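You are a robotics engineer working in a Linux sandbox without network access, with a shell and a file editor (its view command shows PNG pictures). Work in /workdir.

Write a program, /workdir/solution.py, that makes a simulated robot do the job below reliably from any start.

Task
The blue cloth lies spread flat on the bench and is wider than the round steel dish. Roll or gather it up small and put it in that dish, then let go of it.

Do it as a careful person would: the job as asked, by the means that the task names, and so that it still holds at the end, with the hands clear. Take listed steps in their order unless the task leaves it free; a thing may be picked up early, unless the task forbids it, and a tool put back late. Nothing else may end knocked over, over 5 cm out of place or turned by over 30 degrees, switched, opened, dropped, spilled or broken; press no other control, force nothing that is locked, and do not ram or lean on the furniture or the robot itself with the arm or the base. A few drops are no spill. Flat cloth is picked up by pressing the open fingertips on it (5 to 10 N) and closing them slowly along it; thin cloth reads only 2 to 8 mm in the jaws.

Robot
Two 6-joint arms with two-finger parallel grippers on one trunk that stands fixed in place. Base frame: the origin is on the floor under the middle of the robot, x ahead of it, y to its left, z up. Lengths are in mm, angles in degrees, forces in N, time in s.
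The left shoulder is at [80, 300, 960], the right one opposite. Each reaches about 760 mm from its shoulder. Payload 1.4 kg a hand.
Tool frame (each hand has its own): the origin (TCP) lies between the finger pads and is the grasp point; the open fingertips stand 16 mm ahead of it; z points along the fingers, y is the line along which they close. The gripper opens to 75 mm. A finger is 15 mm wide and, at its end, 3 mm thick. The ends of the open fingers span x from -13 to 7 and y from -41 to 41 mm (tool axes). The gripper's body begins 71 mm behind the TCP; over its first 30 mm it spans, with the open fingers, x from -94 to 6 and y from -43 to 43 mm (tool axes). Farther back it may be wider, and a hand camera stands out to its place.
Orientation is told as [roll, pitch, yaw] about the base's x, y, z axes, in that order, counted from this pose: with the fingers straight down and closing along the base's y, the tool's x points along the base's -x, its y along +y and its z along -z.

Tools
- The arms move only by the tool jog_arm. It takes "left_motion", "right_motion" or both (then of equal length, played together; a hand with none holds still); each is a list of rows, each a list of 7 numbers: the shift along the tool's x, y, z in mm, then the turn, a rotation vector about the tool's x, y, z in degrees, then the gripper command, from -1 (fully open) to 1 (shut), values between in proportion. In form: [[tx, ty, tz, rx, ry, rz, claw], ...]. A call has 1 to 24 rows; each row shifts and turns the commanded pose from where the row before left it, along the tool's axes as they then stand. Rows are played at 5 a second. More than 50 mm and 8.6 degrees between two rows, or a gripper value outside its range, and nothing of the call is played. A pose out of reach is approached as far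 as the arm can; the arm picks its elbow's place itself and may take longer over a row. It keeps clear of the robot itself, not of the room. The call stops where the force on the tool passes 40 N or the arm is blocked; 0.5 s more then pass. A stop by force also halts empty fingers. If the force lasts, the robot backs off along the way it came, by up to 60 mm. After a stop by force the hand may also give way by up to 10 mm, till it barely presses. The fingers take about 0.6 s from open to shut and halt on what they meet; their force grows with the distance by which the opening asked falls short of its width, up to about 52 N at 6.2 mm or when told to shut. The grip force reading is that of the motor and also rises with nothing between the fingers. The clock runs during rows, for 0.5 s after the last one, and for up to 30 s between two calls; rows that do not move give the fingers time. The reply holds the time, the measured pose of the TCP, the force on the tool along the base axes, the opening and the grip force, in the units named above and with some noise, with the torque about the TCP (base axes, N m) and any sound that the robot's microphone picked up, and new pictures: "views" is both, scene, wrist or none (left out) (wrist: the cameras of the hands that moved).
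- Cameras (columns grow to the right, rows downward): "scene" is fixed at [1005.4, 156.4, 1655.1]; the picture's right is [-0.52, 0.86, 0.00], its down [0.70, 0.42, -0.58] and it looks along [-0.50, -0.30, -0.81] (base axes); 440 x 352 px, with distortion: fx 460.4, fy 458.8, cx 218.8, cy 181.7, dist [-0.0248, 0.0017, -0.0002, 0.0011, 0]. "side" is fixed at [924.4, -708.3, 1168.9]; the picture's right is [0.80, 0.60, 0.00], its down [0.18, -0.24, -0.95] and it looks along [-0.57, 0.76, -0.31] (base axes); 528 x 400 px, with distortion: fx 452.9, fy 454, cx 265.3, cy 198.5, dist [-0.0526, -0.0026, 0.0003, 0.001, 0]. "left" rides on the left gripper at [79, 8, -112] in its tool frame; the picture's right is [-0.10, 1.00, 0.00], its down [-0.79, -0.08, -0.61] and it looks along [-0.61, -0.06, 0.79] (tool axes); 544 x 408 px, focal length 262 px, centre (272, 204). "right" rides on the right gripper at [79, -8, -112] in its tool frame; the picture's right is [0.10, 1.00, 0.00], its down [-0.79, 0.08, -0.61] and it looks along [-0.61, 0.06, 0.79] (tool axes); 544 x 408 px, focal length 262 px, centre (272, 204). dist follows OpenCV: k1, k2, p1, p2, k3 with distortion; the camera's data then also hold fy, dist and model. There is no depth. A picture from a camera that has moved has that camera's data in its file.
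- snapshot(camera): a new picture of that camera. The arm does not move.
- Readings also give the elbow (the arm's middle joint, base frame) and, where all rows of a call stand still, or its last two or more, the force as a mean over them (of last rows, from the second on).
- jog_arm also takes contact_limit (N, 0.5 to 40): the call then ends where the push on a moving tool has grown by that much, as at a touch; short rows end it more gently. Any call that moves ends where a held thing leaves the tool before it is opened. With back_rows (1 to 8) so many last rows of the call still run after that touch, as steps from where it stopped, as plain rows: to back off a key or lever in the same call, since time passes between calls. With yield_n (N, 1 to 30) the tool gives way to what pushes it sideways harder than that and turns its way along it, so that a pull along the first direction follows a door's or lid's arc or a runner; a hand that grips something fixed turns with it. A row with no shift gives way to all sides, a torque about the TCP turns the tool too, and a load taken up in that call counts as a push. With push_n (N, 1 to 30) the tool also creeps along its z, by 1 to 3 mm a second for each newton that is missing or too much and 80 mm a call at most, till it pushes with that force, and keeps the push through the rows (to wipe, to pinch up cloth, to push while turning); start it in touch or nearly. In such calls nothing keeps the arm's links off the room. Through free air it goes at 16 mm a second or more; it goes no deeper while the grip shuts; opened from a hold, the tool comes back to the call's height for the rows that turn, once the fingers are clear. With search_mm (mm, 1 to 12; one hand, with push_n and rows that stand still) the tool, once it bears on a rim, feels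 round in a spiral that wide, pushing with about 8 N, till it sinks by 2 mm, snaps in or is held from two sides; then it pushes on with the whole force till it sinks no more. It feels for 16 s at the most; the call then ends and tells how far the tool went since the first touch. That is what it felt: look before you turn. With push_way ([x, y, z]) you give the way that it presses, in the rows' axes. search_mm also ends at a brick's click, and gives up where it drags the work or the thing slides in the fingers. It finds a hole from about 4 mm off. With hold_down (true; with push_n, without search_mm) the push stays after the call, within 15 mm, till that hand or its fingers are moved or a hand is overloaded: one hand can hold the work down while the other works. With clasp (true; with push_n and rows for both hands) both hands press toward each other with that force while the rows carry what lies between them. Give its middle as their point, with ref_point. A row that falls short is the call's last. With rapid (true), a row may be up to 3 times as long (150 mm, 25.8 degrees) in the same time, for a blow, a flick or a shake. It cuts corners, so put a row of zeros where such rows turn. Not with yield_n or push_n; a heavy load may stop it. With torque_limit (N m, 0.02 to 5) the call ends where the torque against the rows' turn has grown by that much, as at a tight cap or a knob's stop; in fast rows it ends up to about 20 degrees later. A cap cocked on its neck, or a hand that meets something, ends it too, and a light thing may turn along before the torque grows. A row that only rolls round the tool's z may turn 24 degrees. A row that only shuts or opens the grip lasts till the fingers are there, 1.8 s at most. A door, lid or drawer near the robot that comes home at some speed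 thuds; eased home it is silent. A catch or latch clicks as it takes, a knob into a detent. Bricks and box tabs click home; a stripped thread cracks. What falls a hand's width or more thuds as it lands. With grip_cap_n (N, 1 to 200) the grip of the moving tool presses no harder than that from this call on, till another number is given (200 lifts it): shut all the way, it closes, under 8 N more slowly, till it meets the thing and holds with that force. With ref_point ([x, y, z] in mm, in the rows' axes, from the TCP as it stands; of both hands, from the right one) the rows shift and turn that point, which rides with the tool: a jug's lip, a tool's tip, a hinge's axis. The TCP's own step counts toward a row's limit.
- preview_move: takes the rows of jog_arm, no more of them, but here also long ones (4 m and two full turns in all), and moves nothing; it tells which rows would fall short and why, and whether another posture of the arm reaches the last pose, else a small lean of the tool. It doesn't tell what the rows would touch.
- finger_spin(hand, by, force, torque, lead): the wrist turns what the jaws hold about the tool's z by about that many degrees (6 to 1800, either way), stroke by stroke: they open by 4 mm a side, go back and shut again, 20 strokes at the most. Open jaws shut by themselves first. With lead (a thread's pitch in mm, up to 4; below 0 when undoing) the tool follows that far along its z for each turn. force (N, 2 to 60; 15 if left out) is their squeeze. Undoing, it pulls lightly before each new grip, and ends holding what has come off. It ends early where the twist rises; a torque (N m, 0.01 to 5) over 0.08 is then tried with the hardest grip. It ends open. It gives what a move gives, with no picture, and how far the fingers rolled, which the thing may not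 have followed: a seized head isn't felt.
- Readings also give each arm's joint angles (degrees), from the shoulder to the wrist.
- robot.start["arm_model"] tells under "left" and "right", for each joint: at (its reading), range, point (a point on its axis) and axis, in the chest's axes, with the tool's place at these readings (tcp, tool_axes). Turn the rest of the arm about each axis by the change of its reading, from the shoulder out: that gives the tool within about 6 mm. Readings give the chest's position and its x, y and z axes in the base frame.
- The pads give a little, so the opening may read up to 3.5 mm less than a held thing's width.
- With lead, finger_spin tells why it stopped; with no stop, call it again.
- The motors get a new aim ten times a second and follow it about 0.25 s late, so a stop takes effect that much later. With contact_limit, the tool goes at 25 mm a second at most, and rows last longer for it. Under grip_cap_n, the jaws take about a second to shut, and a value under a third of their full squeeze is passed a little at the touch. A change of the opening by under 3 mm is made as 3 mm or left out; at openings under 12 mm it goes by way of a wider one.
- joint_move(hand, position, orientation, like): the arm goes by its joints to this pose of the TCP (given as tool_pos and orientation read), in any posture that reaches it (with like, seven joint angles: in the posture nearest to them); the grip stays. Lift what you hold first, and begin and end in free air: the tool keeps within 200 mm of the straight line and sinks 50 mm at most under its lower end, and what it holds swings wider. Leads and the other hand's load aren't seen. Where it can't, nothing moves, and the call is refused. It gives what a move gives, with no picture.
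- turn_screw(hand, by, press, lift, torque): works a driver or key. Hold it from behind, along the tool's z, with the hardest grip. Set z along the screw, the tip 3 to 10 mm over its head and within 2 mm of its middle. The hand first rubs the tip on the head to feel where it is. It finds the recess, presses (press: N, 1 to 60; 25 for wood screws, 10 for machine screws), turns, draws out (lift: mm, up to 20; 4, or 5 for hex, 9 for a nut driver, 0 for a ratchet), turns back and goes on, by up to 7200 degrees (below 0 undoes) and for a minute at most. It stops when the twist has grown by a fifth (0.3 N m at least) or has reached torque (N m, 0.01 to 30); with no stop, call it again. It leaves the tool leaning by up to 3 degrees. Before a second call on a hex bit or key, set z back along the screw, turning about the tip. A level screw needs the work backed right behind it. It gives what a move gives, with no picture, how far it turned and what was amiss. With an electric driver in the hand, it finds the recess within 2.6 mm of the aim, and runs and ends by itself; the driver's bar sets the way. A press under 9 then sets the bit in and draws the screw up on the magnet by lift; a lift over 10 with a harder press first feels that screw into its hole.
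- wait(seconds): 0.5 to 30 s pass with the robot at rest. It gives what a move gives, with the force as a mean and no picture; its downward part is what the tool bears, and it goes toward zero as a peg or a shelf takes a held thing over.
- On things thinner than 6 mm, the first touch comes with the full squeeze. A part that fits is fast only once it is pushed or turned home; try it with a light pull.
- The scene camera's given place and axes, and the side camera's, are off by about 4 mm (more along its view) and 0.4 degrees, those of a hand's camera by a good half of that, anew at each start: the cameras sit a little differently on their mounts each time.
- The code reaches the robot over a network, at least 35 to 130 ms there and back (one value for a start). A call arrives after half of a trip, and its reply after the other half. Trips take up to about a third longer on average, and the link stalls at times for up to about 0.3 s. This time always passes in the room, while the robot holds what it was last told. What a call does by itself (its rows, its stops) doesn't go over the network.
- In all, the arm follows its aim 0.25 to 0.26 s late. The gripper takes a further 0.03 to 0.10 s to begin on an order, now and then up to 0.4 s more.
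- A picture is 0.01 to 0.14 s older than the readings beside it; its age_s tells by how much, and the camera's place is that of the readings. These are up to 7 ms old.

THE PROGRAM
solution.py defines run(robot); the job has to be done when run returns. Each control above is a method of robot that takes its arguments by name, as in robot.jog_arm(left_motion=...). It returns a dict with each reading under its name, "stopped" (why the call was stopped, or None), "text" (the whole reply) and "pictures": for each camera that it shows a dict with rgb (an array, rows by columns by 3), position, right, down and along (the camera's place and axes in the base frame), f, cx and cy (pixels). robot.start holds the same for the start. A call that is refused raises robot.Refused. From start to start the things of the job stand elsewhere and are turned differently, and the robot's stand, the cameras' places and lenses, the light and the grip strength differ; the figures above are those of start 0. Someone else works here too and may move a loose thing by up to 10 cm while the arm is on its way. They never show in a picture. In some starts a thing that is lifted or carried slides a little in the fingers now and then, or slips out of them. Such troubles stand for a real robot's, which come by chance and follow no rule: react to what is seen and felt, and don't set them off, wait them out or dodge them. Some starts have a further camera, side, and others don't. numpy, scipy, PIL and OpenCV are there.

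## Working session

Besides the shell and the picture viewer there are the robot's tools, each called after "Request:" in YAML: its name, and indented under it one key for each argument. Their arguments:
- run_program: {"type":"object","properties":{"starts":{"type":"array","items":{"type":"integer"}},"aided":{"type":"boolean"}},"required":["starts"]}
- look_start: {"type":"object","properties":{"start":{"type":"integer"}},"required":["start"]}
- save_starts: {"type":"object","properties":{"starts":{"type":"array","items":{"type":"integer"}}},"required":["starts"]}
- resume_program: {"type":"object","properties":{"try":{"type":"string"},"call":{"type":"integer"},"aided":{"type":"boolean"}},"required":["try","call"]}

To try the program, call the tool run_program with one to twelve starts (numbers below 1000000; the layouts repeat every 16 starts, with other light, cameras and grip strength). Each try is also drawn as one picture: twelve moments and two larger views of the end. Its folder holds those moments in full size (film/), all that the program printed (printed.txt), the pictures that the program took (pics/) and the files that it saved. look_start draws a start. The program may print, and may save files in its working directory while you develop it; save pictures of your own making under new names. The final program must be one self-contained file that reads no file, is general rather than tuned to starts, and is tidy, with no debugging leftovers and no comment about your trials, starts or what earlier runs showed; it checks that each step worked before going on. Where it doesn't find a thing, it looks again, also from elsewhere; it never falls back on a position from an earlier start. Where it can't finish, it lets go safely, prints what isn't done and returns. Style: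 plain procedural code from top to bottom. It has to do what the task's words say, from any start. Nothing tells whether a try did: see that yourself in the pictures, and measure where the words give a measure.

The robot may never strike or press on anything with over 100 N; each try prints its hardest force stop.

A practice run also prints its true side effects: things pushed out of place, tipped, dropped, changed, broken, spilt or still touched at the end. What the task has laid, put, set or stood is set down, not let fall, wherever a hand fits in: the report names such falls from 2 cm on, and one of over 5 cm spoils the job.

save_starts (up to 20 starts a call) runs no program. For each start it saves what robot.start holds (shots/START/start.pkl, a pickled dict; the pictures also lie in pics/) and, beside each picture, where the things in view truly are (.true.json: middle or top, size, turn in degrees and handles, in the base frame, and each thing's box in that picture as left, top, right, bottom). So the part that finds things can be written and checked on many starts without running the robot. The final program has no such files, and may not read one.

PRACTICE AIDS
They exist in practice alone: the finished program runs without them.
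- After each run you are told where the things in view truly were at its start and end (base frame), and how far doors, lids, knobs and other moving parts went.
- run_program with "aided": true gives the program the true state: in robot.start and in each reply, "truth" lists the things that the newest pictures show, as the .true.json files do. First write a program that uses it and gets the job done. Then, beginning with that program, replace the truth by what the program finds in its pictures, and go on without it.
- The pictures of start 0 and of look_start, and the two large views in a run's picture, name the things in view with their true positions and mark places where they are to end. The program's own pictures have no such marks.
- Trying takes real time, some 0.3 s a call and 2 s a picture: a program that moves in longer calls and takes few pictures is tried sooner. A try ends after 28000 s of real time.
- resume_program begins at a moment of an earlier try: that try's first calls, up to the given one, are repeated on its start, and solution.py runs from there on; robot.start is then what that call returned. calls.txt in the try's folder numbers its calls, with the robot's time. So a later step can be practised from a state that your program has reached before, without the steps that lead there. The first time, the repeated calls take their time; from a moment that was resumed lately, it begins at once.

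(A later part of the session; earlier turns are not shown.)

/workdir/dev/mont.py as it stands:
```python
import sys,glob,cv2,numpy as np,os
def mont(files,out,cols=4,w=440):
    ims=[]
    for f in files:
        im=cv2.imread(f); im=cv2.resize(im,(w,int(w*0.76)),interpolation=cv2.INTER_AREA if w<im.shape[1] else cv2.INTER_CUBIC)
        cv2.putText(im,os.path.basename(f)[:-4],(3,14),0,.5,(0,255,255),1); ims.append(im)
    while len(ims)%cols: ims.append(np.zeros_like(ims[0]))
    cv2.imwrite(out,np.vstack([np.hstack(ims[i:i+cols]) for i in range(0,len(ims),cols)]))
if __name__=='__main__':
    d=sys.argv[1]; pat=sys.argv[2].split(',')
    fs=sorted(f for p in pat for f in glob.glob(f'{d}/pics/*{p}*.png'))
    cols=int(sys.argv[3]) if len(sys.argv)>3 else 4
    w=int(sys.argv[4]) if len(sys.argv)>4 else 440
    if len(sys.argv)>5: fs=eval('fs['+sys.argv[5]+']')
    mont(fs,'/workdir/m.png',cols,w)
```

View /workdir/m.png

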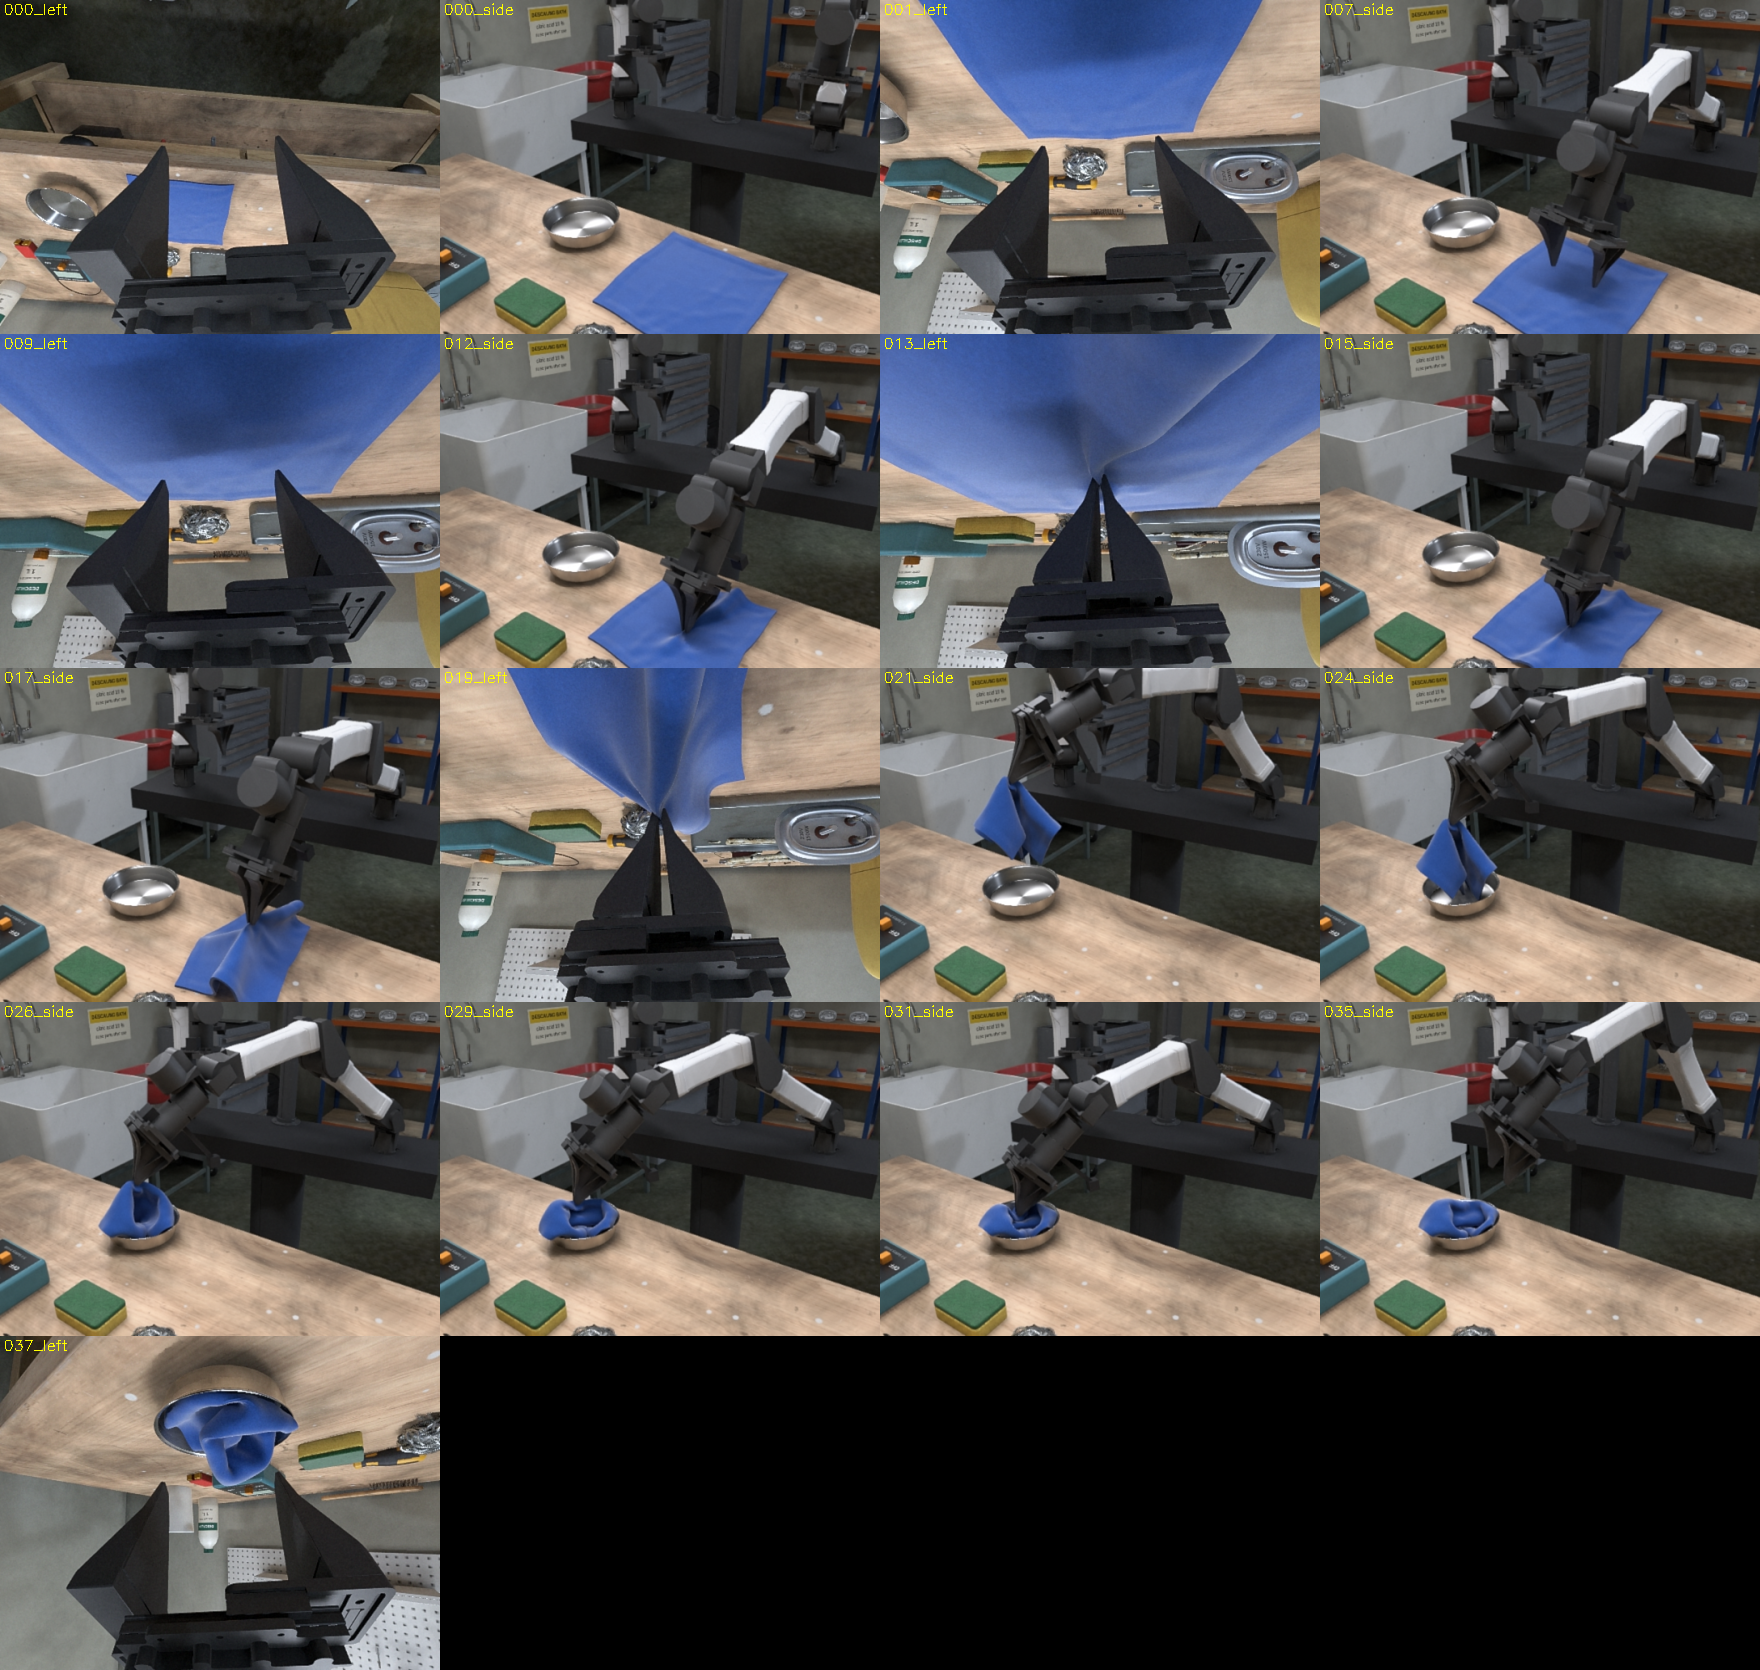

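```bash
cd /workdir; cat > dev/lib.py <<'EOF'
import numpy as np, cv2, pickle, time
from scipy.spatial.transform import Rotation as Rot
from scipy.optimize import least_squares
DOWN=np.diag([-1.,1,-1])
def ori(heading,tilt,spin=0):
    return (Rot.from_euler('z',heading,degrees=True)*Rot.from_euler('y',-tilt,degrees=True)).as_matrix()@DOWN@Rot.from_euler('z',spin,degrees=True).as_matrix()
def pose(r,h):
    return np.array(r[h+'_tool_pos'],float), Rot.from_euler('xyz',r[h+'_orientation'],degrees=True).as_matrix()@DOWN
def eul(R): return Rot.from_matrix(R@DOWN).as_euler('xyz',degrees=True)
def truth(r,name):
    for t in r.get('truth',[]):
        if name in t['name']: return t
def rows_to(p0,R0,p1,R1,claw,step=30,turn=6,n=None):
    rv=Rot.from_matrix(R0.T@R1).as_rotvec()
    if n is None: n=max(1,int(np.ceil(np.linalg.norm(p1-p0)/step)),int(np.ceil(np.degrees(np.linalg.norm(rv))/turn)))
    rows=[];R=R0
    for i in range(n):
        rows.append([*(R.T@(p1-p0)/n),*np.degrees(rv/n),claw]); R=R@Rot.from_rotvec(rv/n).as_matrix()
    return [[float(x) for x in r] for r in rows]
def mintilt(r,z,margin=18):
    for t in range(0,90):
        a=np.radians(t)
        wr=r-240.5*np.sin(a)+43.5*np.cos(a)-20; wz=z+240.5*np.cos(a)+43.5*np.sin(a)-960
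        d=np.hypot(wr,wz)
        if d>516-margin: continue
        el=np.arccos(np.clip((264**2+252.2**2-d*d)/(2*264*252.2),-1,1))
        up=np.arctan2(wz,wr)+np.arccos(np.clip((264**2+d*d-252.2**2)/(2*264*d),-1,1))
        fore=np.degrees(up-(np.pi-el))
        if fore-11.5+90-t<=85: return float(t)
    return 89.
class Arm:
    def __init__(s,robot,h,r=None):
        s.robot=robot;s.h=h;s.r=r or robot.start;s.claw=-1.
        s.base=np.array([60,300 if h=='left' else -300.])
        s.cp,s.cR=pose(s.r,h)
    def heading(s,p): return np.degrees(np.arctan2(p[1]-s.base[1],p[0]-s.base[0]))
    def radial(s,p): return np.linalg.norm(np.array(p[:2])-s.base)
    def auto(s,p,extra=0,spin=0): return ori(s.heading(p),mintilt(s.radial(p),p[2])+extra,spin)
    def show(s,tag):
        r=s.r;h=s.h
        print(f"{tag:7s} t{r['clock']:.1f} cmd",np.round(s.cp).tolist(),np.round(eul(s.cR)).tolist(),'pos',r[h+'_tool_pos'],r[h+'_orientation'],'F',r.get(h+'_mean force',r[h+'_ft_force']),'gap',r[h+'_finger_gap'],'gf',r[h+'_grasp_force'],'q',r[h+'_joint angles'],r['stopped'] or '', 'OOR' if 'out of reach' in r['text'] else '')
    def jog(s,rows,tag='',**k):
        for i in range(0,len(rows),24):
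            s.r=s.robot.jog_arm(**{s.h+'_motion':rows[i:i+24]},**k)
            for w in rows[i:i+24]:
                s.cp=s.cp+s.cR@w[:3]; s.cR=s.cR@Rot.from_rotvec(w[3:6],degrees=True).as_matrix(); s.claw=w[6]
            if s.r['stopped']: break
        s.show(tag); return s.r
    def path(s,pts,step=30,turn=6,tag='',hold=0,**k):
        rows=[];p0,R0=s.cp,s.cR
        for p,R in pts:
            p=np.array(p,float); R=R0 if R is None else R
            rows+=rows_to(p0,R0,p,R,s.claw,step,turn); p0,R0=p,R
        return s.jog(rows+[[0,0,0,0,0,0,s.claw]]*hold,tag,**k)
    def go(s,p,R=None,**k): return s.path([(p,R)],**k)
    def grip(s,to,n=1,hold=2,tag='grip',**k):
        return s.jog([[0,0,0,0,0,0,float(c)] for c in list(np.linspace(s.claw,to,n+1)[1:])+[to]*hold],tag,**k)
    @property
    def p(s): return pose(s.r,s.h)[0]
    @property
    def R(s): return pose(s.r,s.h)[1]
def snap(robot,cams=('scene','side'),d=None):
    for c in cams:
        try: r=robot.snapshot(camera=c)
        except robot.Refused as e: print(e); continue
    t=truth(r,'cloth'); dd=truth(r,'dish')
    if t and dd:
        d=np.array(dd['centre'])*[1,1,0]
        print('   CLOTH c',(np.array(t['centre'])-d).tolist(),'top',t['top_z'],'open',t['lies_open'],'r',[(int(np.hypot(*(np.array(k)-d)[:2])),int(k[2])) for k in t['corners']],'own',[(int(np.hypot(*(np.array(k)-d)[:2])),int(k[2])) for k in t['own_corners']],'dish',dd['centre'])
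    else: print('   cloth',t)
    return r
EOF
cat > dev/e2.py <<'EOF'
def run(robot):
    s=robot.start
    c=np.array(truth(s,'cloth')['centre']); d=np.array(truth(s,'dish')['centre'])
    A=Arm(robot,'left')
    print(robot.preview_move(left_motion=[[0,0,1,0,0,0,-1]]))
    print(robot.preview_move(left_motion=[[-600,0,1,0,0,0,-1]])['text'])
    p=np.array([c[0],c[1],900.])
    A.go(p,A.auto(p),tag='above',hold=2)
    R=A.auto([c[0],c[1],820])
    A.go([c[0],c[1],845],R,step=15,tag='near',hold=2)
    for z in range(835,755,-10):
        A.go([c[0],c[1],z],R,step=5,tag='down',hold=3)
        if A.r['left_mean force'][2]>9: break
    snap(robot,('side','left'))
    A.grip(1,12,3)
    snap(robot,('side','left'))
    for z in (800,820,850,900):
        p=np.array([c[0],c[1],z]); A.go(p,A.auto([c[0],c[1],max(z,820)]),step=10,tag='lift',hold=2)
    p=np.array([c[0],c[1],1040.]); A.go(p,A.auto(p),step=20,tag='lift')
    snap(robot,('side',))
    p=np.array([d[0],d[1],1040.]); A.go(p,A.auto(p,0,-80),step=20,tag='over',hold=3)
    snap(robot,('side',))
    p=np.array([d[0],d[1],960.]); A.go(p,A.auto(p,0,-80),step=10,tag='down')
    snap(robot,('side',))
    for z,sp in ((940,-30),(920,20),(900,70),(870,70),(845,20)):
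        p=np.array([d[0],d[1],z]); A.go(p,A.auto(p,0,sp),step=10,tag='down')
        snap(robot,('side',))
    A.grip(0,3,2)
    p=A.cp-80*A.cR[:,2]+[0,0,40]
    A.go(p,step=15,tag='back')
    snap(robot,('side','scene','left'))
EOF
cat dev/lib.py dev/e2.py > solution.py
```

```text
(no output)
```

Request:
run_program:
  starts: [1]
  aided: true

```text
start 1: the program ran to its end; ended at 62 s after 42 calls; force stops 0; side effects: none; picture: runs/003_start1/film.png
truly, at the start (base frame, mm): microfibre cloth middle [646.0, 172.0, 803.0], its own corners [[541.0, 307.0, 803.0], [509.0, 76.0, 804.0], [744.0, 42.0, 803.0], [775.0, 274.0, 803.0]], 100% lying open; steel parts dish middle [589.0, -87.0, 821.0], turned 122.0 degrees
truly, at the end (base frame, mm): microfibre cloth middle [587.0, -73.0, 839.0], its own corners [[621.0, -42.0, 817.0], [533.0, -81.0, 817.0], [635.0, -112.0, 817.0], [618.0, -33.0, 824.0]], 29% lying open; steel parts dish middle [589.0, -87.0, 821.0], turned 122.0 degrees; sponge middle [807.0, -26.0, 816.0]; tester switch middle [814.0, -197.0, 858.0], slid to 0.0 (shut 0.0, open 22.0); bench steel scourer middle [825.0, 105.0, 818.0]; element tester middle [858.0, -213.0, 825.0], turned -97.0 degrees; right bench drawer middle [789.0, -142.0, 656.0], slid to 0.0 (shut 0.0, open 605.0); cross-head screwdriver middle [907.0, -6.0, 812.0], turned -95.0 degrees; test probe middle [811.0, -334.0, 811.0], turned 173.0 degrees
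truly, parts that move: tester switch slides from 0 (shut) to 22 (open) mm: 0 at the start, 0 to 0 on the way, 0 at the end; right bench drawer slides from 0 (shut) to 605 (open) mm: 0 at the start, 0 to 0 on the way, 0 at the end
r [(67, 879), (69, 893), (81, 879), (87, 887)] own [(12, 817), (51, 816), (48, 826), (28, 835)] dish [589.0, -87.0, 821.0]
down    t48.0 cmd [589.0, -87.0, 940.0] [-34.0, -44.0, 8.0] pos [589.1, -85.5, 945.3] [-34.8, -43.4, 9.0] F [-3.8, 2.5, 0.2] gap 4.3 gf 57.0 q [33.6, 53.7, 0.0, 49.5, 23.5, 87.8, 29.5]  
   CLOTH c [-1.0, 4.0, 876.0] top 948.0 open 0.28 r [(84, 879), (79, 852), (87, 848), (70, 845)] own [(38, 817), (43, 819), (59, 817), (51, 824)] dish [589.0, -87.0, 821.0]
down    t50.5 cmd [589.0, -87.0, 920.0] [23.0, -47.0, -66.0] pos [588.9, -85.9, 926.8] [21.7, -47.9, -65.0] F [5.6, -3.5, 1.7] gap 4.3 gf 56.7 q [37.4, 56.6, 0.0, 46.3, 25.7, 90.6, -18.1]  
   CLOTH c [-3.0, 6.0, 861.0] top 928.0 open 0.29 r [(86, 864), (83, 849), (87, 846), (59, 818)] own [(53, 817), (43, 818), (58, 817), (60, 820)] dish [589.0, -87.0, 821.0]
down    t53.2 cmd [589.0, -87.0, 900.0] [48.0, -15.0, -113.0] pos [588.6, -84.7, 889.8] [46.9, -16.0, -111.8] F [4.6, -3.0, -2.1] gap 4.3 gf 57.1 q [40.4, 55.4, 0.0, 59.8, 16.0, 93.1, -65.8]  
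   CLOTH c [2.0, 10.0, 845.0] top 885.0 open 0.29 r [(91, 854), (85, 839), (85, 848), (60, 821)] own [(54, 817), (44, 817), (58, 817), (61, 823)] dish [589.0, -87.0, 821.0]
down    t54.5 cmd [589.0, -87.0, 870.0] [46.0, -15.0, -113.0] pos [589.0, -86.3, 876.3] [46.4, -15.6, -111.8] F [-4.5, 5.1, 0.8] gap 4.3 gf 56.9 q [40.5, 57.0, 0.0, 59.5, 15.2, 93.2, -66.0]  
   CLOTH c [3.0, 10.0, 842.0] top 875.0 open 0.29 r [(91, 852), (90, 847), (84, 850), (60, 822)] own [(54, 817), (44, 817), (58, 817), (61, 823)] dish [589.0, -87.0, 821.0]
down    t57.1 cmd [589.0, -87.0, 845.0] [20.0, -43.0, -64.0] pos [590.3, -89.8, 856.3] [22.4, -43.9, -66.5] F [-0.6, -0.6, 1.9] gap 4.3 gf 56.6 q [38.0, 63.5, 0.0, 47.3, 21.0, 91.7, -20.1]  
   CLOTH c [2.0, 10.0, 837.0] top 871.0 open 0.29 r [(87, 854), (84, 844), (84, 850), (61, 827)] own [(54, 817), (46, 817), (57, 817), (60, 824)] dish [589.0, -87.0, 821.0]
grip    t59.7 cmd [589.0, -87.0, 845.0] [20.0, -43.0, -64.0] pos [591.1, -90.4, 857.1] [23.2, -43.8, -67.7] F [-0.52, 0.19, -0.03] gap 37.1 gf 0.0 q [38.1, 63.5, 0.0, 47.2, 20.9, 91.6, -20.9]  
back    t61.9 cmd [542.0, -52.0, 940.0] [20.0, -43.0, -64.0] pos [544.3, -54.0, 935.7] [20.5, -43.3, -64.8] F [5.9, -5.1, -0.6] gap 37.4 gf 0.1 q [37.9, 43.3, 0.0, 65.6, 24.0, 91.3, -19.2]  
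   CLOTH c [-2.0, 14.0, 839.0] top 872.0 open 0.29 r [(85, 853), (91, 843), (89, 851), (59, 821)] own [(55, 817), (56, 817), (52, 817), (61, 824)] dish [589.0, -87.0, 821.0]
```

```bash
cd /workdir; d=$(ls -d runs/* | tail -1); cat $d/printed.txt | cut -c1-330; python3 dev/mont.py $d side,left 4 440 2:
```

```text
{'stopped': None, 'text': 'every row is in reach', 'every row is in reach': '', 'truth': [{'name': 'microfibre cloth', 'centre': [646.0, 172.0, 803.0], 'corners': [[775.0, 274.0, 803.0], [541.0, 307.0, 803.0], [509.0, 76.0, 804.0], [744.0, 42.0, 803.0]], 'top_z': 805.0, 'own_corners': [[541.0, 307.0, 803.0], [509.0, 76.0, 804.0]
left hand would fall short: row 1 (row 1: joint 4 at its end (1 is at the shoulder); short by 576.0 mm and 0.0 degrees; no clear posture reaches the last pose from here)
above   t3.8 cmd [646.0, 172.0, 900.0] [-0.0, -37.0, -12.0] pos [644.1, 173.5, 905.0] [-0.2, -36.8, -11.7] F [-10.02, 2.3, -1.75] gap 74.9 gf 0.0 q [12.2, 55.2, 0.0, 45.5, 42.5, 90.2, 0.4]  
near    t5.7 cmd [646.0, 172.0, 845.0] [-0.0, -32.0, -12.0] pos [647.0, 172.4, 852.0] [-0.1, -32.5, -11.9] F [-9.32, 1.98, -0.44] gap 74.9 gf 0.0 q [12.3, 63.6, 0.0, 39.9, 44.0, 90.1, 0.3]  
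down    t7.3 cmd [646.0, 172.0, 835.0] [-0.0, -32.0, -12.0] pos [648.1, 172.3, 846.7] [-0.1, -32.6, -11.9] F [-0.68, 0.09, 2.1] gap 74.9 gf 0.0 q [12.3, 63.9, 0.0, 40.7, 42.9, 90.1, 0.3]  
down    t8.9 cmd [646.0, 172.0, 825.0] [-0.0, -32.0, -12.0] pos [647.2, 172.0, 834.8] [-0.1, -32.4, -12.0] F [0.74, 0.09, 2.23] gap 74.9 gf 0.1 q [12.3, 64.1, 0.0, 42.9, 40.6, 90.1, 0.3]  
down    t10.5 cmd [646.0, 172.0, 815.0] [-0.0, -32.0, -12.0] pos [648.4, 171.9, 826.9] [0.0, -32.7, -12.0] F [-0.19, -0.08, 2.04] gap 74.9 gf 0.0 q [12.3, 64.5, 0.0, 44.0, 38.8, 90.1, 0.3]  
down    t12.1 cmd [646.0, 172.0, 805.0] [-0.0, -32.0, -12.0] pos [651.8, 171.4, 821.7] [0.0, -33.5, -12.0] F [2.25, -0.64, 3.75] gap 74.9 gf 0.1 q [12.3, 64.7, 0.0, 45.2, 36.6, 90.1, 0.2]  
down    t13.7 cmd [646.0, 172.0, 795.0] [-0.0, -32.0, -12.0] pos [656.6, 170.3, 821.2] [0.1, -34.9, -12.1] F [2.16, -0.38, 5.14] gap 74.9 gf 0.1 q [12.3, 64.6, 0.0, 46.0, 34.5, 90.2, 0.2]  
down    t15.4 cmd [646.0, 172.0, 785.0] [-0.0, -32.0, -12.0] pos [660.9, 169.5, 820.2] [0.1, -36.2, -12.1] F [-0.71, 0.09, 6.16] gap 74.9 gf 0.1 q [12.3, 64.6, 0.0, 46.6, 32.6, 90.3, 0.1]  
down    t17.0 cmd [646.0, 172.0, 775.0] [-0.0, -32.0, -12.0] pos [665.6, 168.7, 819.8] [0.3, -37.5, -12.3] F [-7.38, 1.34, 7.37] gap 74.9 gf 0.0 q [12.3, 64.8, 0.0, 47.1, 30.7, 90.3, 0.0]  
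down    t18.6 cmd [646.0, 172.0, 765.0] [-0.0, -32.0, -12.0] pos [671.9, 167.7, 819.1] [0.5, -39.0, -12.5] F [-2.24, 0.32, 8.65] gap 74.9 gf 0.0 q [12.3, 65.2, 0.0, 47.1, 28.8, 90.4, -0.1]  
   CLOTH c [75.0, 258.0, 803.0] top 816.0 open 1.0 r [(404, 803), (400, 803), (193, 804), (196, 803)] own [(400, 803), (193, 804), (196, 803), (404, 803)] dish [589.0, -87.0, 821.0]
grip    t29.4 cmd [646.0, 172.0, 765.0] [-0.0, -32.0, -12.0] pos [679.0, 169.8, 817.3] [1.4, -40.6, -12.9] F [-1.44, 0.69, 7.84] gap 7.0 gf 10.9 q [12.2, 65.7, 0.0, 47.2, 26.5, 90.9, -0.6]  
   CLOTH c [81.0, 258.0, 806.0] top 829.0 open 0.84 r [(401, 803), (391, 803), (194, 804), (194, 803)] own [(391, 803), (194, 804), (194, 803), (401, 803)] dish [589.0, -87.0, 821.0]
lift    t31.5 cmd [646.0, 172.0, 800.0] [-0.0, -32.0, -12.0] pos [667.1, 171.5, 819.6] [1.0, -37.5, -12.9] F [-2.15, 0.33, 0.99] gap 6.6 gf 10.4 q [12.1, 65.0, 0.0, 46.6, 30.8, 90.5, -0.6]  
lift    t32.9 cmd [646.0, 172.0, 820.0] [-0.0, -32.0, -12.0] pos [652.8, 173.7, 821.5] [0.8, -33.4, -12.8] F [0.94, -0.02, -1.07] gap 6.6 gf 9.4 q [12.2, 65.2, 0.0, 44.2, 37.2, 90.5, -0.6]  
lift    t34.6 cmd [646.0, 172.0, 850.0] [-0.0, -34.0, -12.0] pos [645.8, 173.7, 841.0] [0.5, -33.2, -12.6] F [8.17, -1.74, -1.38] gap 6.6 gf 8.7 q [12.3, 61.9, 0.0, 46.0, 39.0, 90.3, -0.3]  
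lift    t36.6 cmd [646.0, 172.0, 900.0] [-0.0, -37.0, -12.0] pos [644.5, 173.7, 887.0] [0.3, -35.5, -12.5] F [0.73, 0.26, -2.42] gap 6.6 gf 8.6 q [12.3, 57.2, 0.0, 45.4, 41.8, 90.2, -0.2]  
lift    t38.9 cmd [646.0, 172.0, 1040.0] [-0.0, -51.0, -12.0] pos [646.3, 173.0, 1027.0] [0.4, -49.4, -12.5] F [9.3, -0.9, 0.8] gap 6.6 gf 9.4 q [12.3, 43.8, 0.0, 44.7, 42.0, 90.2, -0.2]  
   CLOTH c [58.0, 269.0, 958.0] top 1035.0 open 0.26 r [(321, 957), (348, 955), (218, 907), (228, 919)] own [(317, 878), (255, 866), (280, 891), (309, 911)] dish [589.0, -87.0, 821.0]
over    t43.1 cmd [589.0, -87.0, 1040.0] [-63.0, -9.0, 49.0] pos [588.1, -86.0, 1038.7] [-61.8, -9.2, 48.8] F [1.67, -0.11, 0.99] gap 4.3 gf 57.4 q [31.3, 41.6, 0.0, 62.2, 14.1, 85.5, 77.2]  
   CLOTH c [-1.0, -6.0, 969.0] top 1042.0 open 0.24 r [(68, 950), (69, 962), (81, 945), (89, 959)] own [(10, 885), (53, 881), (50, 897), (28, 904)] dish [589.0, -87.0, 821.0]
down    t45.4 cmd [589.0, -87.0, 960.0] [-55.0, -8.0, 48.0] pos [590.0, -86.5, 969.2] [-55.6, -8.8, 47.8] F [-6.3, 3.7, -0.7] gap 4.3 gf 57.0 q [31.4, 46.9, 0.0, 63.7, 13.4, 86.0, 76.6]  
   CLOTH c [-1.0, -5.0, 900.0] top 974.0 open 0.23 r [(67, 879), (69, 893), (81, 879), (87, 887)] own [(12, 817), (51, 816), (48, 826), (28, 835)] dish [589.0, -87.0, 821.0]
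down    t48.0 cmd [589.0, -87.0, 940.0] [-34.0, -44.0, 8.0] pos [589.1, -85.5, 945.3] [-34.8, -43.4, 9.0] F [-3.8, 2.5, 0.2] gap 4.3 gf 57.0 q [33.6, 53.7, 0.0, 49.5, 23.5, 87.8, 29.5]  
   CLOTH c [-1.0, 4.0, 876.0] top 948.0 open 0.28 r [(84, 879), (79, 852), (87, 848), (70, 845)] own [(38, 817), (43, 819), (59, 817), (51, 824)] dish [589.0, -87.0, 821.0]
down    t50.5 cmd [589.0, -87.0, 920.0] [23.0, -47.0, -66.0] pos [588.9, -85.9, 926.8] [21.7, -47.9, -65.0] F [5.6, -3.5, 1.7] gap 4.3 gf 56.7 q [37.4, 56.6, 0.0, 46.3, 25.7, 90.6, -18.1]  
   CLOTH c [-3.0, 6.0, 861.0] top 928.0 open 0.29 r [(86, 864), (83, 849), (87, 846), (59, 818)] own [(53, 817), (43, 818), (58, 817), (60, 820)] dish [589.0, -87.0, 821.0]
down    t53.2 cmd [589.0, -87.0, 900.0] [48.0, -15.0, -113.0] pos [588.6, -84.7, 889.8] [46.9, -16.0, -111.8] F [4.6, -3.0, -2.1] gap 4.3 gf 57.1 q [40.4, 55.4, 0.0, 59.8, 16.0, 93.1, -65.8]  
   CLOTH c [2.0, 10.0, 845.0] top 885.0 open 0.29 r [(91, 854), (85, 839), (85, 848), (60, 821)] own [(54, 817), (44, 817), (58, 817), (61, 823)] dish [589.0, -87.0, 821.0]
down    t54.5 cmd [589.0, -87.0, 870.0] [46.0, -15.0, -113.0] pos [589.0, -86.3, 876.3] [46.4, -15.6, -111.8] F [-4.5, 5.1, 0.8] gap 4.3 gf 56.9 q [40.5, 57.0, 0.0, 59.5, 15.2, 93.2, -66.0]  
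   CLOTH c [3.0, 10.0, 842.0] top 875.0 open 0.29 r [(91, 852), (90, 847), (84, 850), (60, 822)] own [(54, 817), (44, 817), (58, 817), (61, 823)] dish [589.0, -87.0, 821.0]
down    t57.1 cmd [589.0, -87.0, 845.0] [20.0, -43.0, -64.0] pos [590.3, -89.8, 856.3] [22.4, -43.9, -66.5] F [-0.6, -0.6, 1.9] gap 4.3 gf 56.6 q [38.0, 63.5, 0.0, 47.3, 21.0, 91.7, -20.1]  
   CLOTH c [2.0, 10.0, 837.0] top 871.0 open 0.29 r [(87, 854), (84, 844), (84, 850), (61, 827)] own [(54, 817), (46, 817), (57, 817), (60, 824)] dish [589.0, -87.0, 821.0]
grip    t59.7 cmd [589.0, -87.0, 845.0] [20.0, -43.0, -64.0] pos [591.1, -90.4, 857.1] [23.2, -43.8, -67.7] F [-0.52, 0.19, -0.03] gap 37.1 gf 0.0 q [38.1, 63.5, 0.0, 47.2, 20.9, 91.6, -20.9]  
back    t61.9 cmd [542.0, -52.0, 940.0] [20.0, -43.0, -64.0] pos [544.3, -54.0, 935.7] [20.5, -43.3, -64.8] F [5.9, -5.1, -0.6] gap 37.4 gf 0.1 q [37.9, 43.3, 0.0, 65.6, 24.0, 91.3, -19.2]  
   CLOTH c [-2.0, 14.0, 839.0] top 872.0 open 0.29 r [(85, 853), (91, 843), (89, 851), (59, 821)] own [(55, 817), (56, 817), (52, 817), (61, 824)] dish [589.0, -87.0, 821.0]
```

View /workdir/m.png

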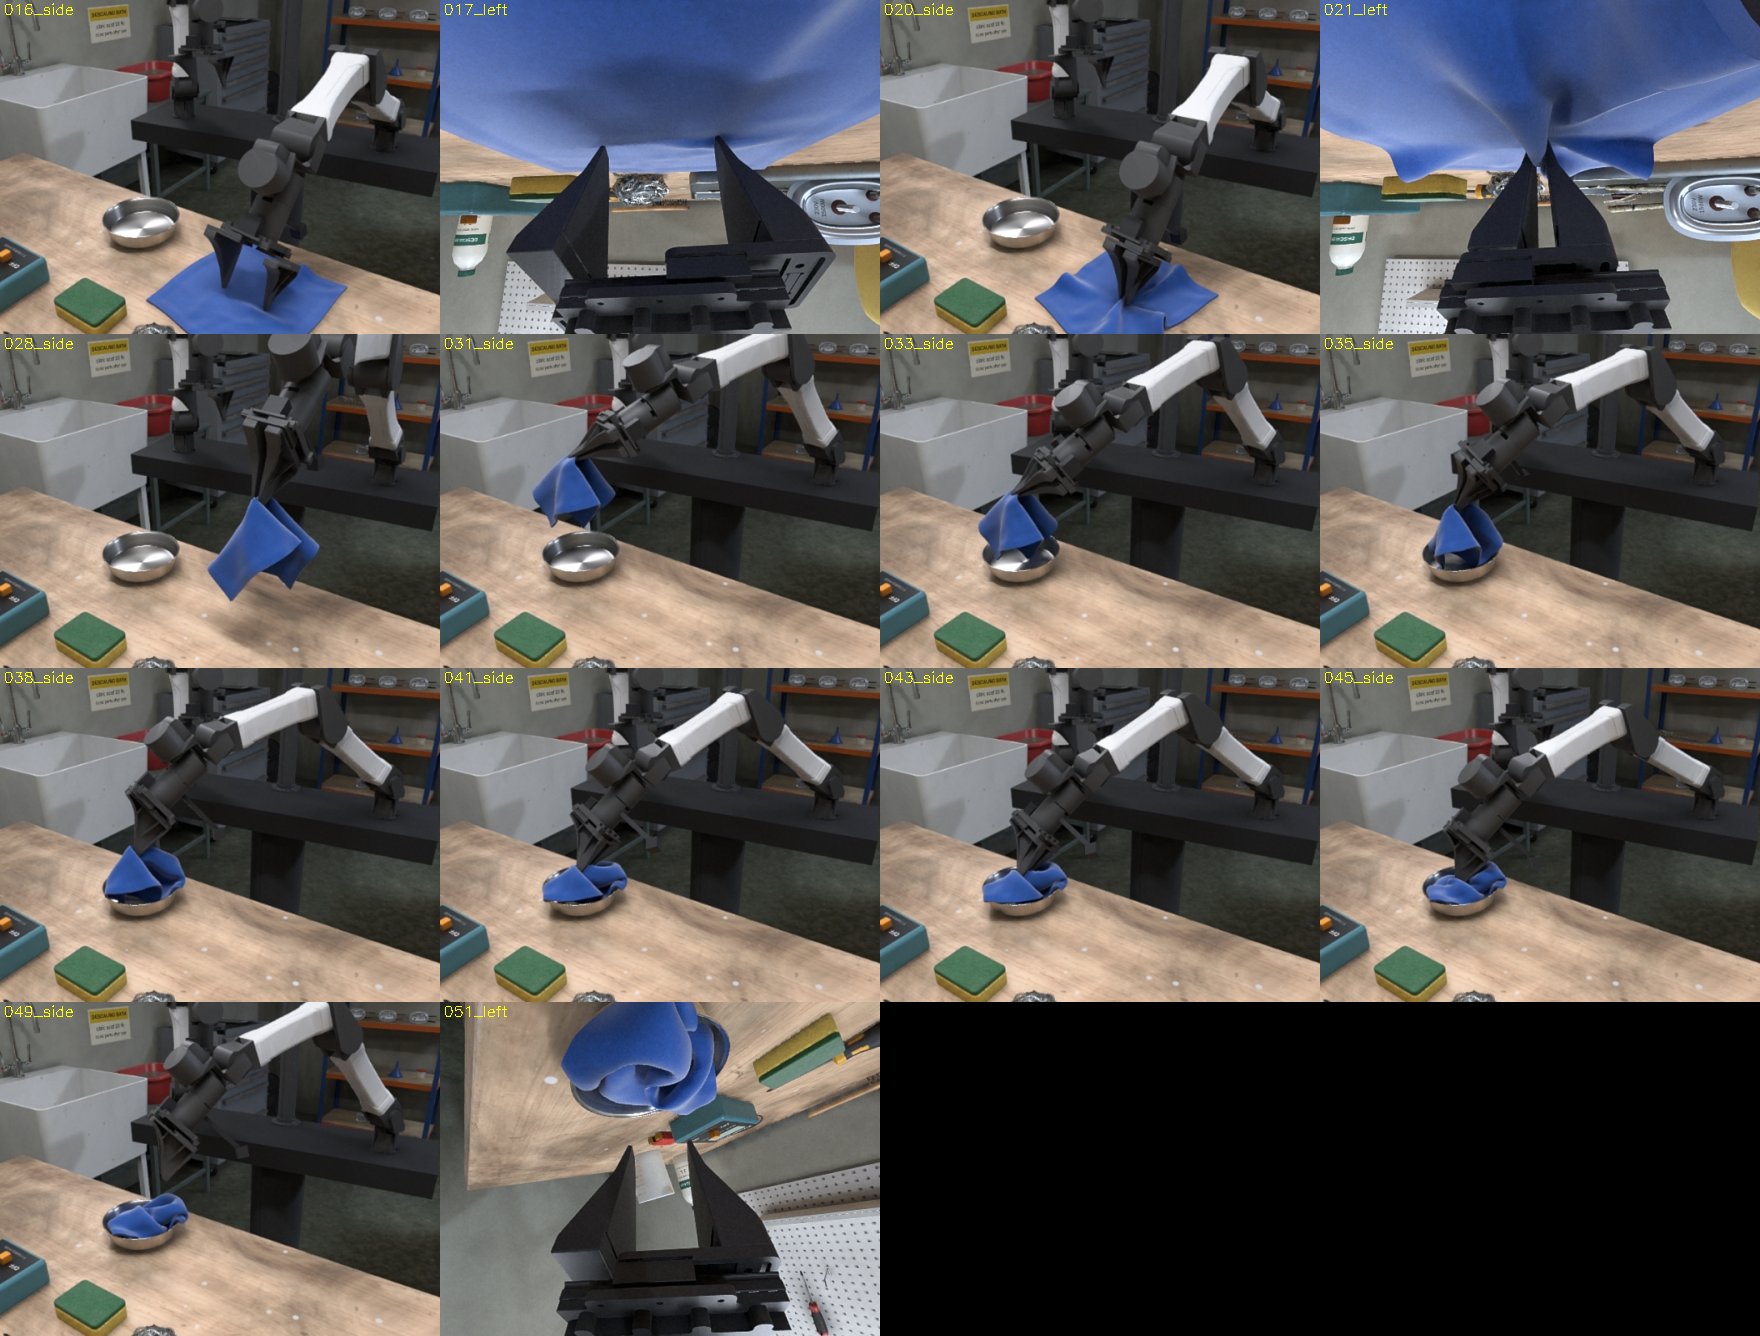

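Request:
save_starts:
  starts: [17,33,49,65,81,97,113,129,145,161,177,193]

```text
shots/17: start.pkl, pics/000_scene.true.json, pics/000_right.true.json, pics/000_left.true.json, pics/000_side.true.json
shots/33: start.pkl, pics/000_scene.true.json, pics/000_right.true.json, pics/000_left.true.json, pics/000_side.true.json
shots/49: start.pkl, pics/000_scene.true.json, pics/000_right.true.json, pics/000_left.true.json, pics/000_side.true.json
shots/65: start.pkl, pics/000_scene.true.json, pics/000_right.true.json, pics/000_left.true.json, pics/000_side.true.json
shots/81: start.pkl, pics/000_scene.true.json, pics/000_right.true.json, pics/000_left.true.json, pics/000_side.true.json
shots/97: start.pkl, pics/000_scene.true.json, pics/000_right.true.json, pics/000_left.true.json, pics/000_side.true.json
shots/113: start.pkl, pics/000_scene.true.json, pics/000_right.true.json, pics/000_left.true.json, pics/000_side.true.json
shots/129: start.pkl, pics/000_scene.true.json, pics/000_right.true.json, pics/000_left.true.json, pics/000_side.true.json
shots/145: start.pkl, pics/000_scene.true.json, pics/000_right.true.json, pics/000_left.true.json, pics/000_side.true.json
shots/161: start.pkl, pics/000_scene.true.json, pics/000_right.true.json, pics/000_left.true.json, pics/000_side.true.json
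shots/177: start.pkl, pics/000_scene.true.json, pics/000_right.true.json, pics/000_left.true.json, pics/000_side.true.json
shots/193: start.pkl, pics/000_scene.true.json, pics/000_right.true.json, pics/000_left.true.json, pics/000_side.true.json
```

```bash
cd /workdir; python3 -c "
import pickle,json
for i in range(1,200,16):
    s=pickle.load(open(f'shots/{i}/start.pkl','rb'))
    t=json.load(open(f'shots/{i}/pics/000_scene.true.json'))['things']
    print(i,list(s['pictures']),s['pictures']['scene']['position'],s['pictures'].get('side',{}).get('position'),s['left_tool_pos'],s['right_tool_pos'],[o['centre'] for o in t])
"
```

```text
1 ['scene', 'right', 'left', 'side'] [ 213.9 -374.  1611.8] [1156.3  367.9 1277.5] [305.8, 300.3, 1032.0] [239.4, -127.1, 1032.9] [[646.0, 172.0, 803.0], [589.0, -87.0, 821.0]]
17 ['scene', 'right', 'left', 'side'] [1052.6  399.9 1393.4] [1007.9 1008.7 1246.8] [305.6, 301.2, 1033.2] [270.3, -192.0, 1033.3] [[646.0, 172.0, 803.0], [589.0, -87.0, 821.0]]
33 ['scene', 'right', 'left', 'side'] [1094.1 -189.3 1446.7] [1124.3  507.1 1133.6] [305.6, 303.2, 1031.2] [242.7, -124.8, 1032.4] [[646.0, 172.0, 803.0], [589.0, -87.0, 821.0]]
49 ['scene', 'right', 'left', 'side'] [1130.2   59.6 1456.7] [ 817.7  732.  1209.7] [306.0, 300.4, 1031.7] [284.5, -169.9, 1032.1] [[646.0, 172.0, 803.0], [589.0, -87.0, 821.0]]
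65 ['scene', 'right', 'left', 'side'] [ 155.6 -455.  1518.3] [1098.3 -444.  1119.8] [305.8, 301.2, 1032.1] [236.5, -132.6, 1032.8] [[646.0, 172.0, 803.0], [589.0, -87.0, 821.0]]
81 ['scene', 'right', 'left', 'side'] [1115.8 -203.6 1406.9] [1182.6  418.5 1104.2] [306.1, 300.0, 1030.6] [243.4, -123.7, 1032.2] [[646.0, 172.0, 803.0], [589.0, -87.0, 821.0]]
97 ['scene', 'right', 'left', 'side'] [1126.9  172.2 1435.1] [ 917.8 -553.7 1284.4] [305.8, 297.4, 1031.6] [282.1, -177.2, 1032.3] [[646.0, 172.0, 803.0], [589.0, -87.0, 821.0]]
113 ['scene', 'right', 'left', 'side'] [1125.3 -140.8 1422.9] [ 936.1  669.1 1170.5] [305.8, 299.5, 1032.4] [284.2, -174.4, 1032.8] [[646.0, 172.0, 803.0], [589.0, -87.0, 821.0]]
129 ['scene', 'right', 'left', 'side'] [ 944.1  578.9 1379.7] [ 816.2 -649.2 1174.8] [397.3, 303.6, 884.3] [289.4, -169.0, 1035.9] [[646.0, 172.0, 803.0], [589.0, -87.0, 821.0]]
145 ['scene', 'right', 'left', 'side'] [1049.5  401.6 1428.9] [1040.5 -502.8 1142. ] [305.7, 300.7, 1031.8] [236.1, -133.4, 1032.8] [[646.0, 172.0, 803.0], [589.0, -87.0, 821.0]]
161 ['scene', 'right', 'left', 'side'] [1116.9  327.4 1387.2] [  25.4  682.1 1164.4] [305.7, 300.2, 1032.0] [238.2, -129.4, 1032.8] [[646.0, 172.0, 803.0], [589.0, -87.0, 821.0]]
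177 ['scene', 'right', 'left', 'side'] [1122.9  351.4 1374.2] [-187.1 -807.2 1248.2] [397.1, 297.0, 884.6] [290.0, -168.3, 1035.6] [[646.0, 172.0, 803.0], [589.0, -87.0, 821.0]]
193 ['scene', 'right', 'left', 'side'] [1036.8  -73.4 1545.6] [1048.1 -936.3 1172.4] [305.7, 300.0, 1032.8] [278.4, -179.9, 1033.2] [[646.0, 172.0, 803.0], [589.0, -87.0, 821.0]]
```

```bash
cd /workdir; cat > dev/lib2.py <<'EOF'
CAMX={1:213.9,17:1052.6,33:1094.1,49:1130.2,65:155.6,81:1115.8,97:1126.9,113:1125.3,129:944.1,145:1049.5,161:1116.9,177:1122.9,193:1036.8}
def which(robot):
    x=robot.start['pictures']['scene']['position'][0]
    return min(CAMX,key=lambda k:abs(CAMX[k]-x))
def V(*a): return np.array(np.r_[a],float)
def rep(A,tag=''):
    t=truth(A.r,'cloth'); dd=truth(A.r,'dish')
    if t and dd:
        d=np.array(dd['centre'])*[1,1,0]; c=np.array(t['centre'])
        k=np.array(t['corners'])
        print('   CLOTH',tag,'c',(c-d).tolist(),'top',t['top_z'],'open',t['lies_open'],'diag',int(np.linalg.norm((k[0]-k[2])[:2])),int(np.linalg.norm((k[1]-k[3])[:2])),'r',[(int(np.hypot(*(np.array(k)-d)[:2])),int(k[2])) for k in t['corners']],'own',[(int(np.hypot(*(np.array(k)-d)[:2])),int(k[2])) for k in t['own_corners']],'dish',dd['centre'])
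    return t
def close(A,n=8):
    rows=[[0.05*(-1)**i,0,0,0,0,0,float(c)] for i,c in enumerate(np.linspace(A.claw,1,n+1)[1:])]
    A.jog(rows+[[0,0,0,0,0,0,1.]]*2,'close')
def opn(A,to=-1):
    A.jog([[0,0,0,0,0,0,float(to)]],'open')
def mv(A,pts,step=25,extra=0,tag='mv',**k):
    P=[]
    for q in pts:
        p=V(q[0],q[1],q[2]); sp=q[3] if len(q)>3 else 0
        P.append((p,A.auto(V(p[0],p[1],max(p[2],820)),extra,sp)))
    A.path(P,step=step,turn=8,tag=tag,**k); rep(A)
def pinch(A,xy,zc=778,z0=870,back=15,spin=0):
    xy=np.array(xy[:2],float); u=(xy-A.base)/A.radial(xy); q=xy-back*u
    mv(A,[(*q,max(z0,min(A.cp[2],930)),spin),(*q,z0-20,spin)],step=40)
    mv(A,[(*q,zc,spin)],step=12,tag='press')
    close(A)
    return q
def leave(A,claw=0):
    opn(A,claw)
    A.go(A.cp-50*A.cR[:,2]+[0,0,70],step=20,tag='back'); rep(A,'END')
def pics(robot,c=('side',)):
    for k in c: robot.snapshot(camera=k)
EOF
cat > dev/e3.py <<'EOF'
def run(robot):
    s=robot.start; w=which(robot)
    t=truth(s,'cloth'); c=np.array(t['centre']); d=np.array(truth(s,'dish')['centre'])[:2]; K=np.array(t['own_corners'])
    A=Arm(robot,'left')
    if A.cp[2]<950: mv(A,[(*A.cp[:2],960)])
    u=(d-A.base)/A.radial(d); v=V(-u[1],u[0])
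    print('strategy',w)
    if w==17:   # centre, stir
        q=pinch(A,c); mv(A,[(*q,850),(*q,1030),(*d,1030),(*d,900)]); pics(robot)
        mv(A,[(*(d+35*(np.cos(a)*u+np.sin(a)*v)),max(850,890-a*8)) for a in np.arange(0,13,.5)]+[(*d,845),(*d,825)],step=20); pics(robot)
    if w==33:   # corner, zigzag
        k=K[0]+(c-K[0])*.28
        q=pinch(A,k); mv(A,[(*q,850),(*c[:2],1000),(*c[:2],1170)]); pics(robot); mv(A,[(*d,1170)],hold=3); pics(robot)
        mv(A,[(*d,1090),(*(d+20*v),1020)],step=15); pics(robot)
        mv(A,[(*(d-30*v),950)],step=15); pics(robot)
        mv(A,[(*(d+25*v),890),(*d,835)],step=15); pics(robot)
    if w==49:   # edge middle, zigzag
        k=(K[0]+K[1])/2; k=k+(c-k)*.25
        q=pinch(A,k); mv(A,[(*q,850),(*c[:2],1000),(*c[:2],1120)]); pics(robot); mv(A,[(*d,1120)],hold=3); pics(robot)
        mv(A,[(*d,1050),(*(d+20*u),990)],step=15); pics(robot)
        mv(A,[(*(d-30*u),930)],step=15); pics(robot)
        mv(A,[(*(d+25*u),880),(*d,835)],step=15); pics(robot)
    if w==81:   # fold half, centre pinch
        k=(K[0]+K[1])/2; e=(K[2]+K[3])/2; k1=k+(c-k)*.2; e1=e+(c-e)*.35
        q=pinch(A,k1); mv(A,[(*q,840),(*(q*.7+c[:2]*.3),890),(*c[:2],905),(*e1[:2],860),(*e1[:2],830)],step=15); pics(robot)
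        opn(A); mv(A,[(*(e1[:2]-[30,0]),900)]); pics(robot)
        c2=np.array(rep(A)['centre'])
        q=pinch(A,c2); pics(robot); mv(A,[(*q,850),(*q,1020),(*d,1020)],hold=2); pics(robot)
        mv(A,[(*d,900),(*d,825)],step=15); pics(robot)
    if w==97:   # centre, heap on bench, regrasp
        q=pinch(A,c); mv(A,[(*q,850),(*q,1000,-60),(*(q-[20,0]),940,-60),(*(q-[20,0]),870,50),(*(q-[20,0]),840,0)]); pics(robot)
        opn(A); mv(A,[(*(q-[40,0]),920)]); pics(robot)
        c2=np.array(rep(A)['centre'])
        q=pinch(A,c2,790,z0=920,back=5); pics(robot); mv(A,[(*q,850),(*q,1000),(*d,1000)],hold=2); pics(robot)
        mv(A,[(*d,900),(*d,825)],step=15); pics(robot)
    if w==113:  # centre, lay on its side, regrasp across
        q=pinch(A,c); mv(A,[(*q,850),(*q,1000),(*(q+[50,0]),960),(*(q-[30,0]),870),(*(q-[100,0]),825)]); pics(robot)
        opn(A); mv(A,[(*(q-[110,0]),920)]); pics(robot)
        c2=np.array(rep(A)['centre'])
        q=pinch(A,c2,790,z0=920,back=5); pics(robot); mv(A,[(*q,850),(*q,1000),(*d,1000)],hold=2); pics(robot)
        mv(A,[(*d,900),(*d,825)],step=15); pics(robot)
    leave(A); pics(robot,('side','scene','left'))
EOF
cat dev/lib.py dev/lib2.py dev/e3.py > solution.py
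```

```text
(no output)
```

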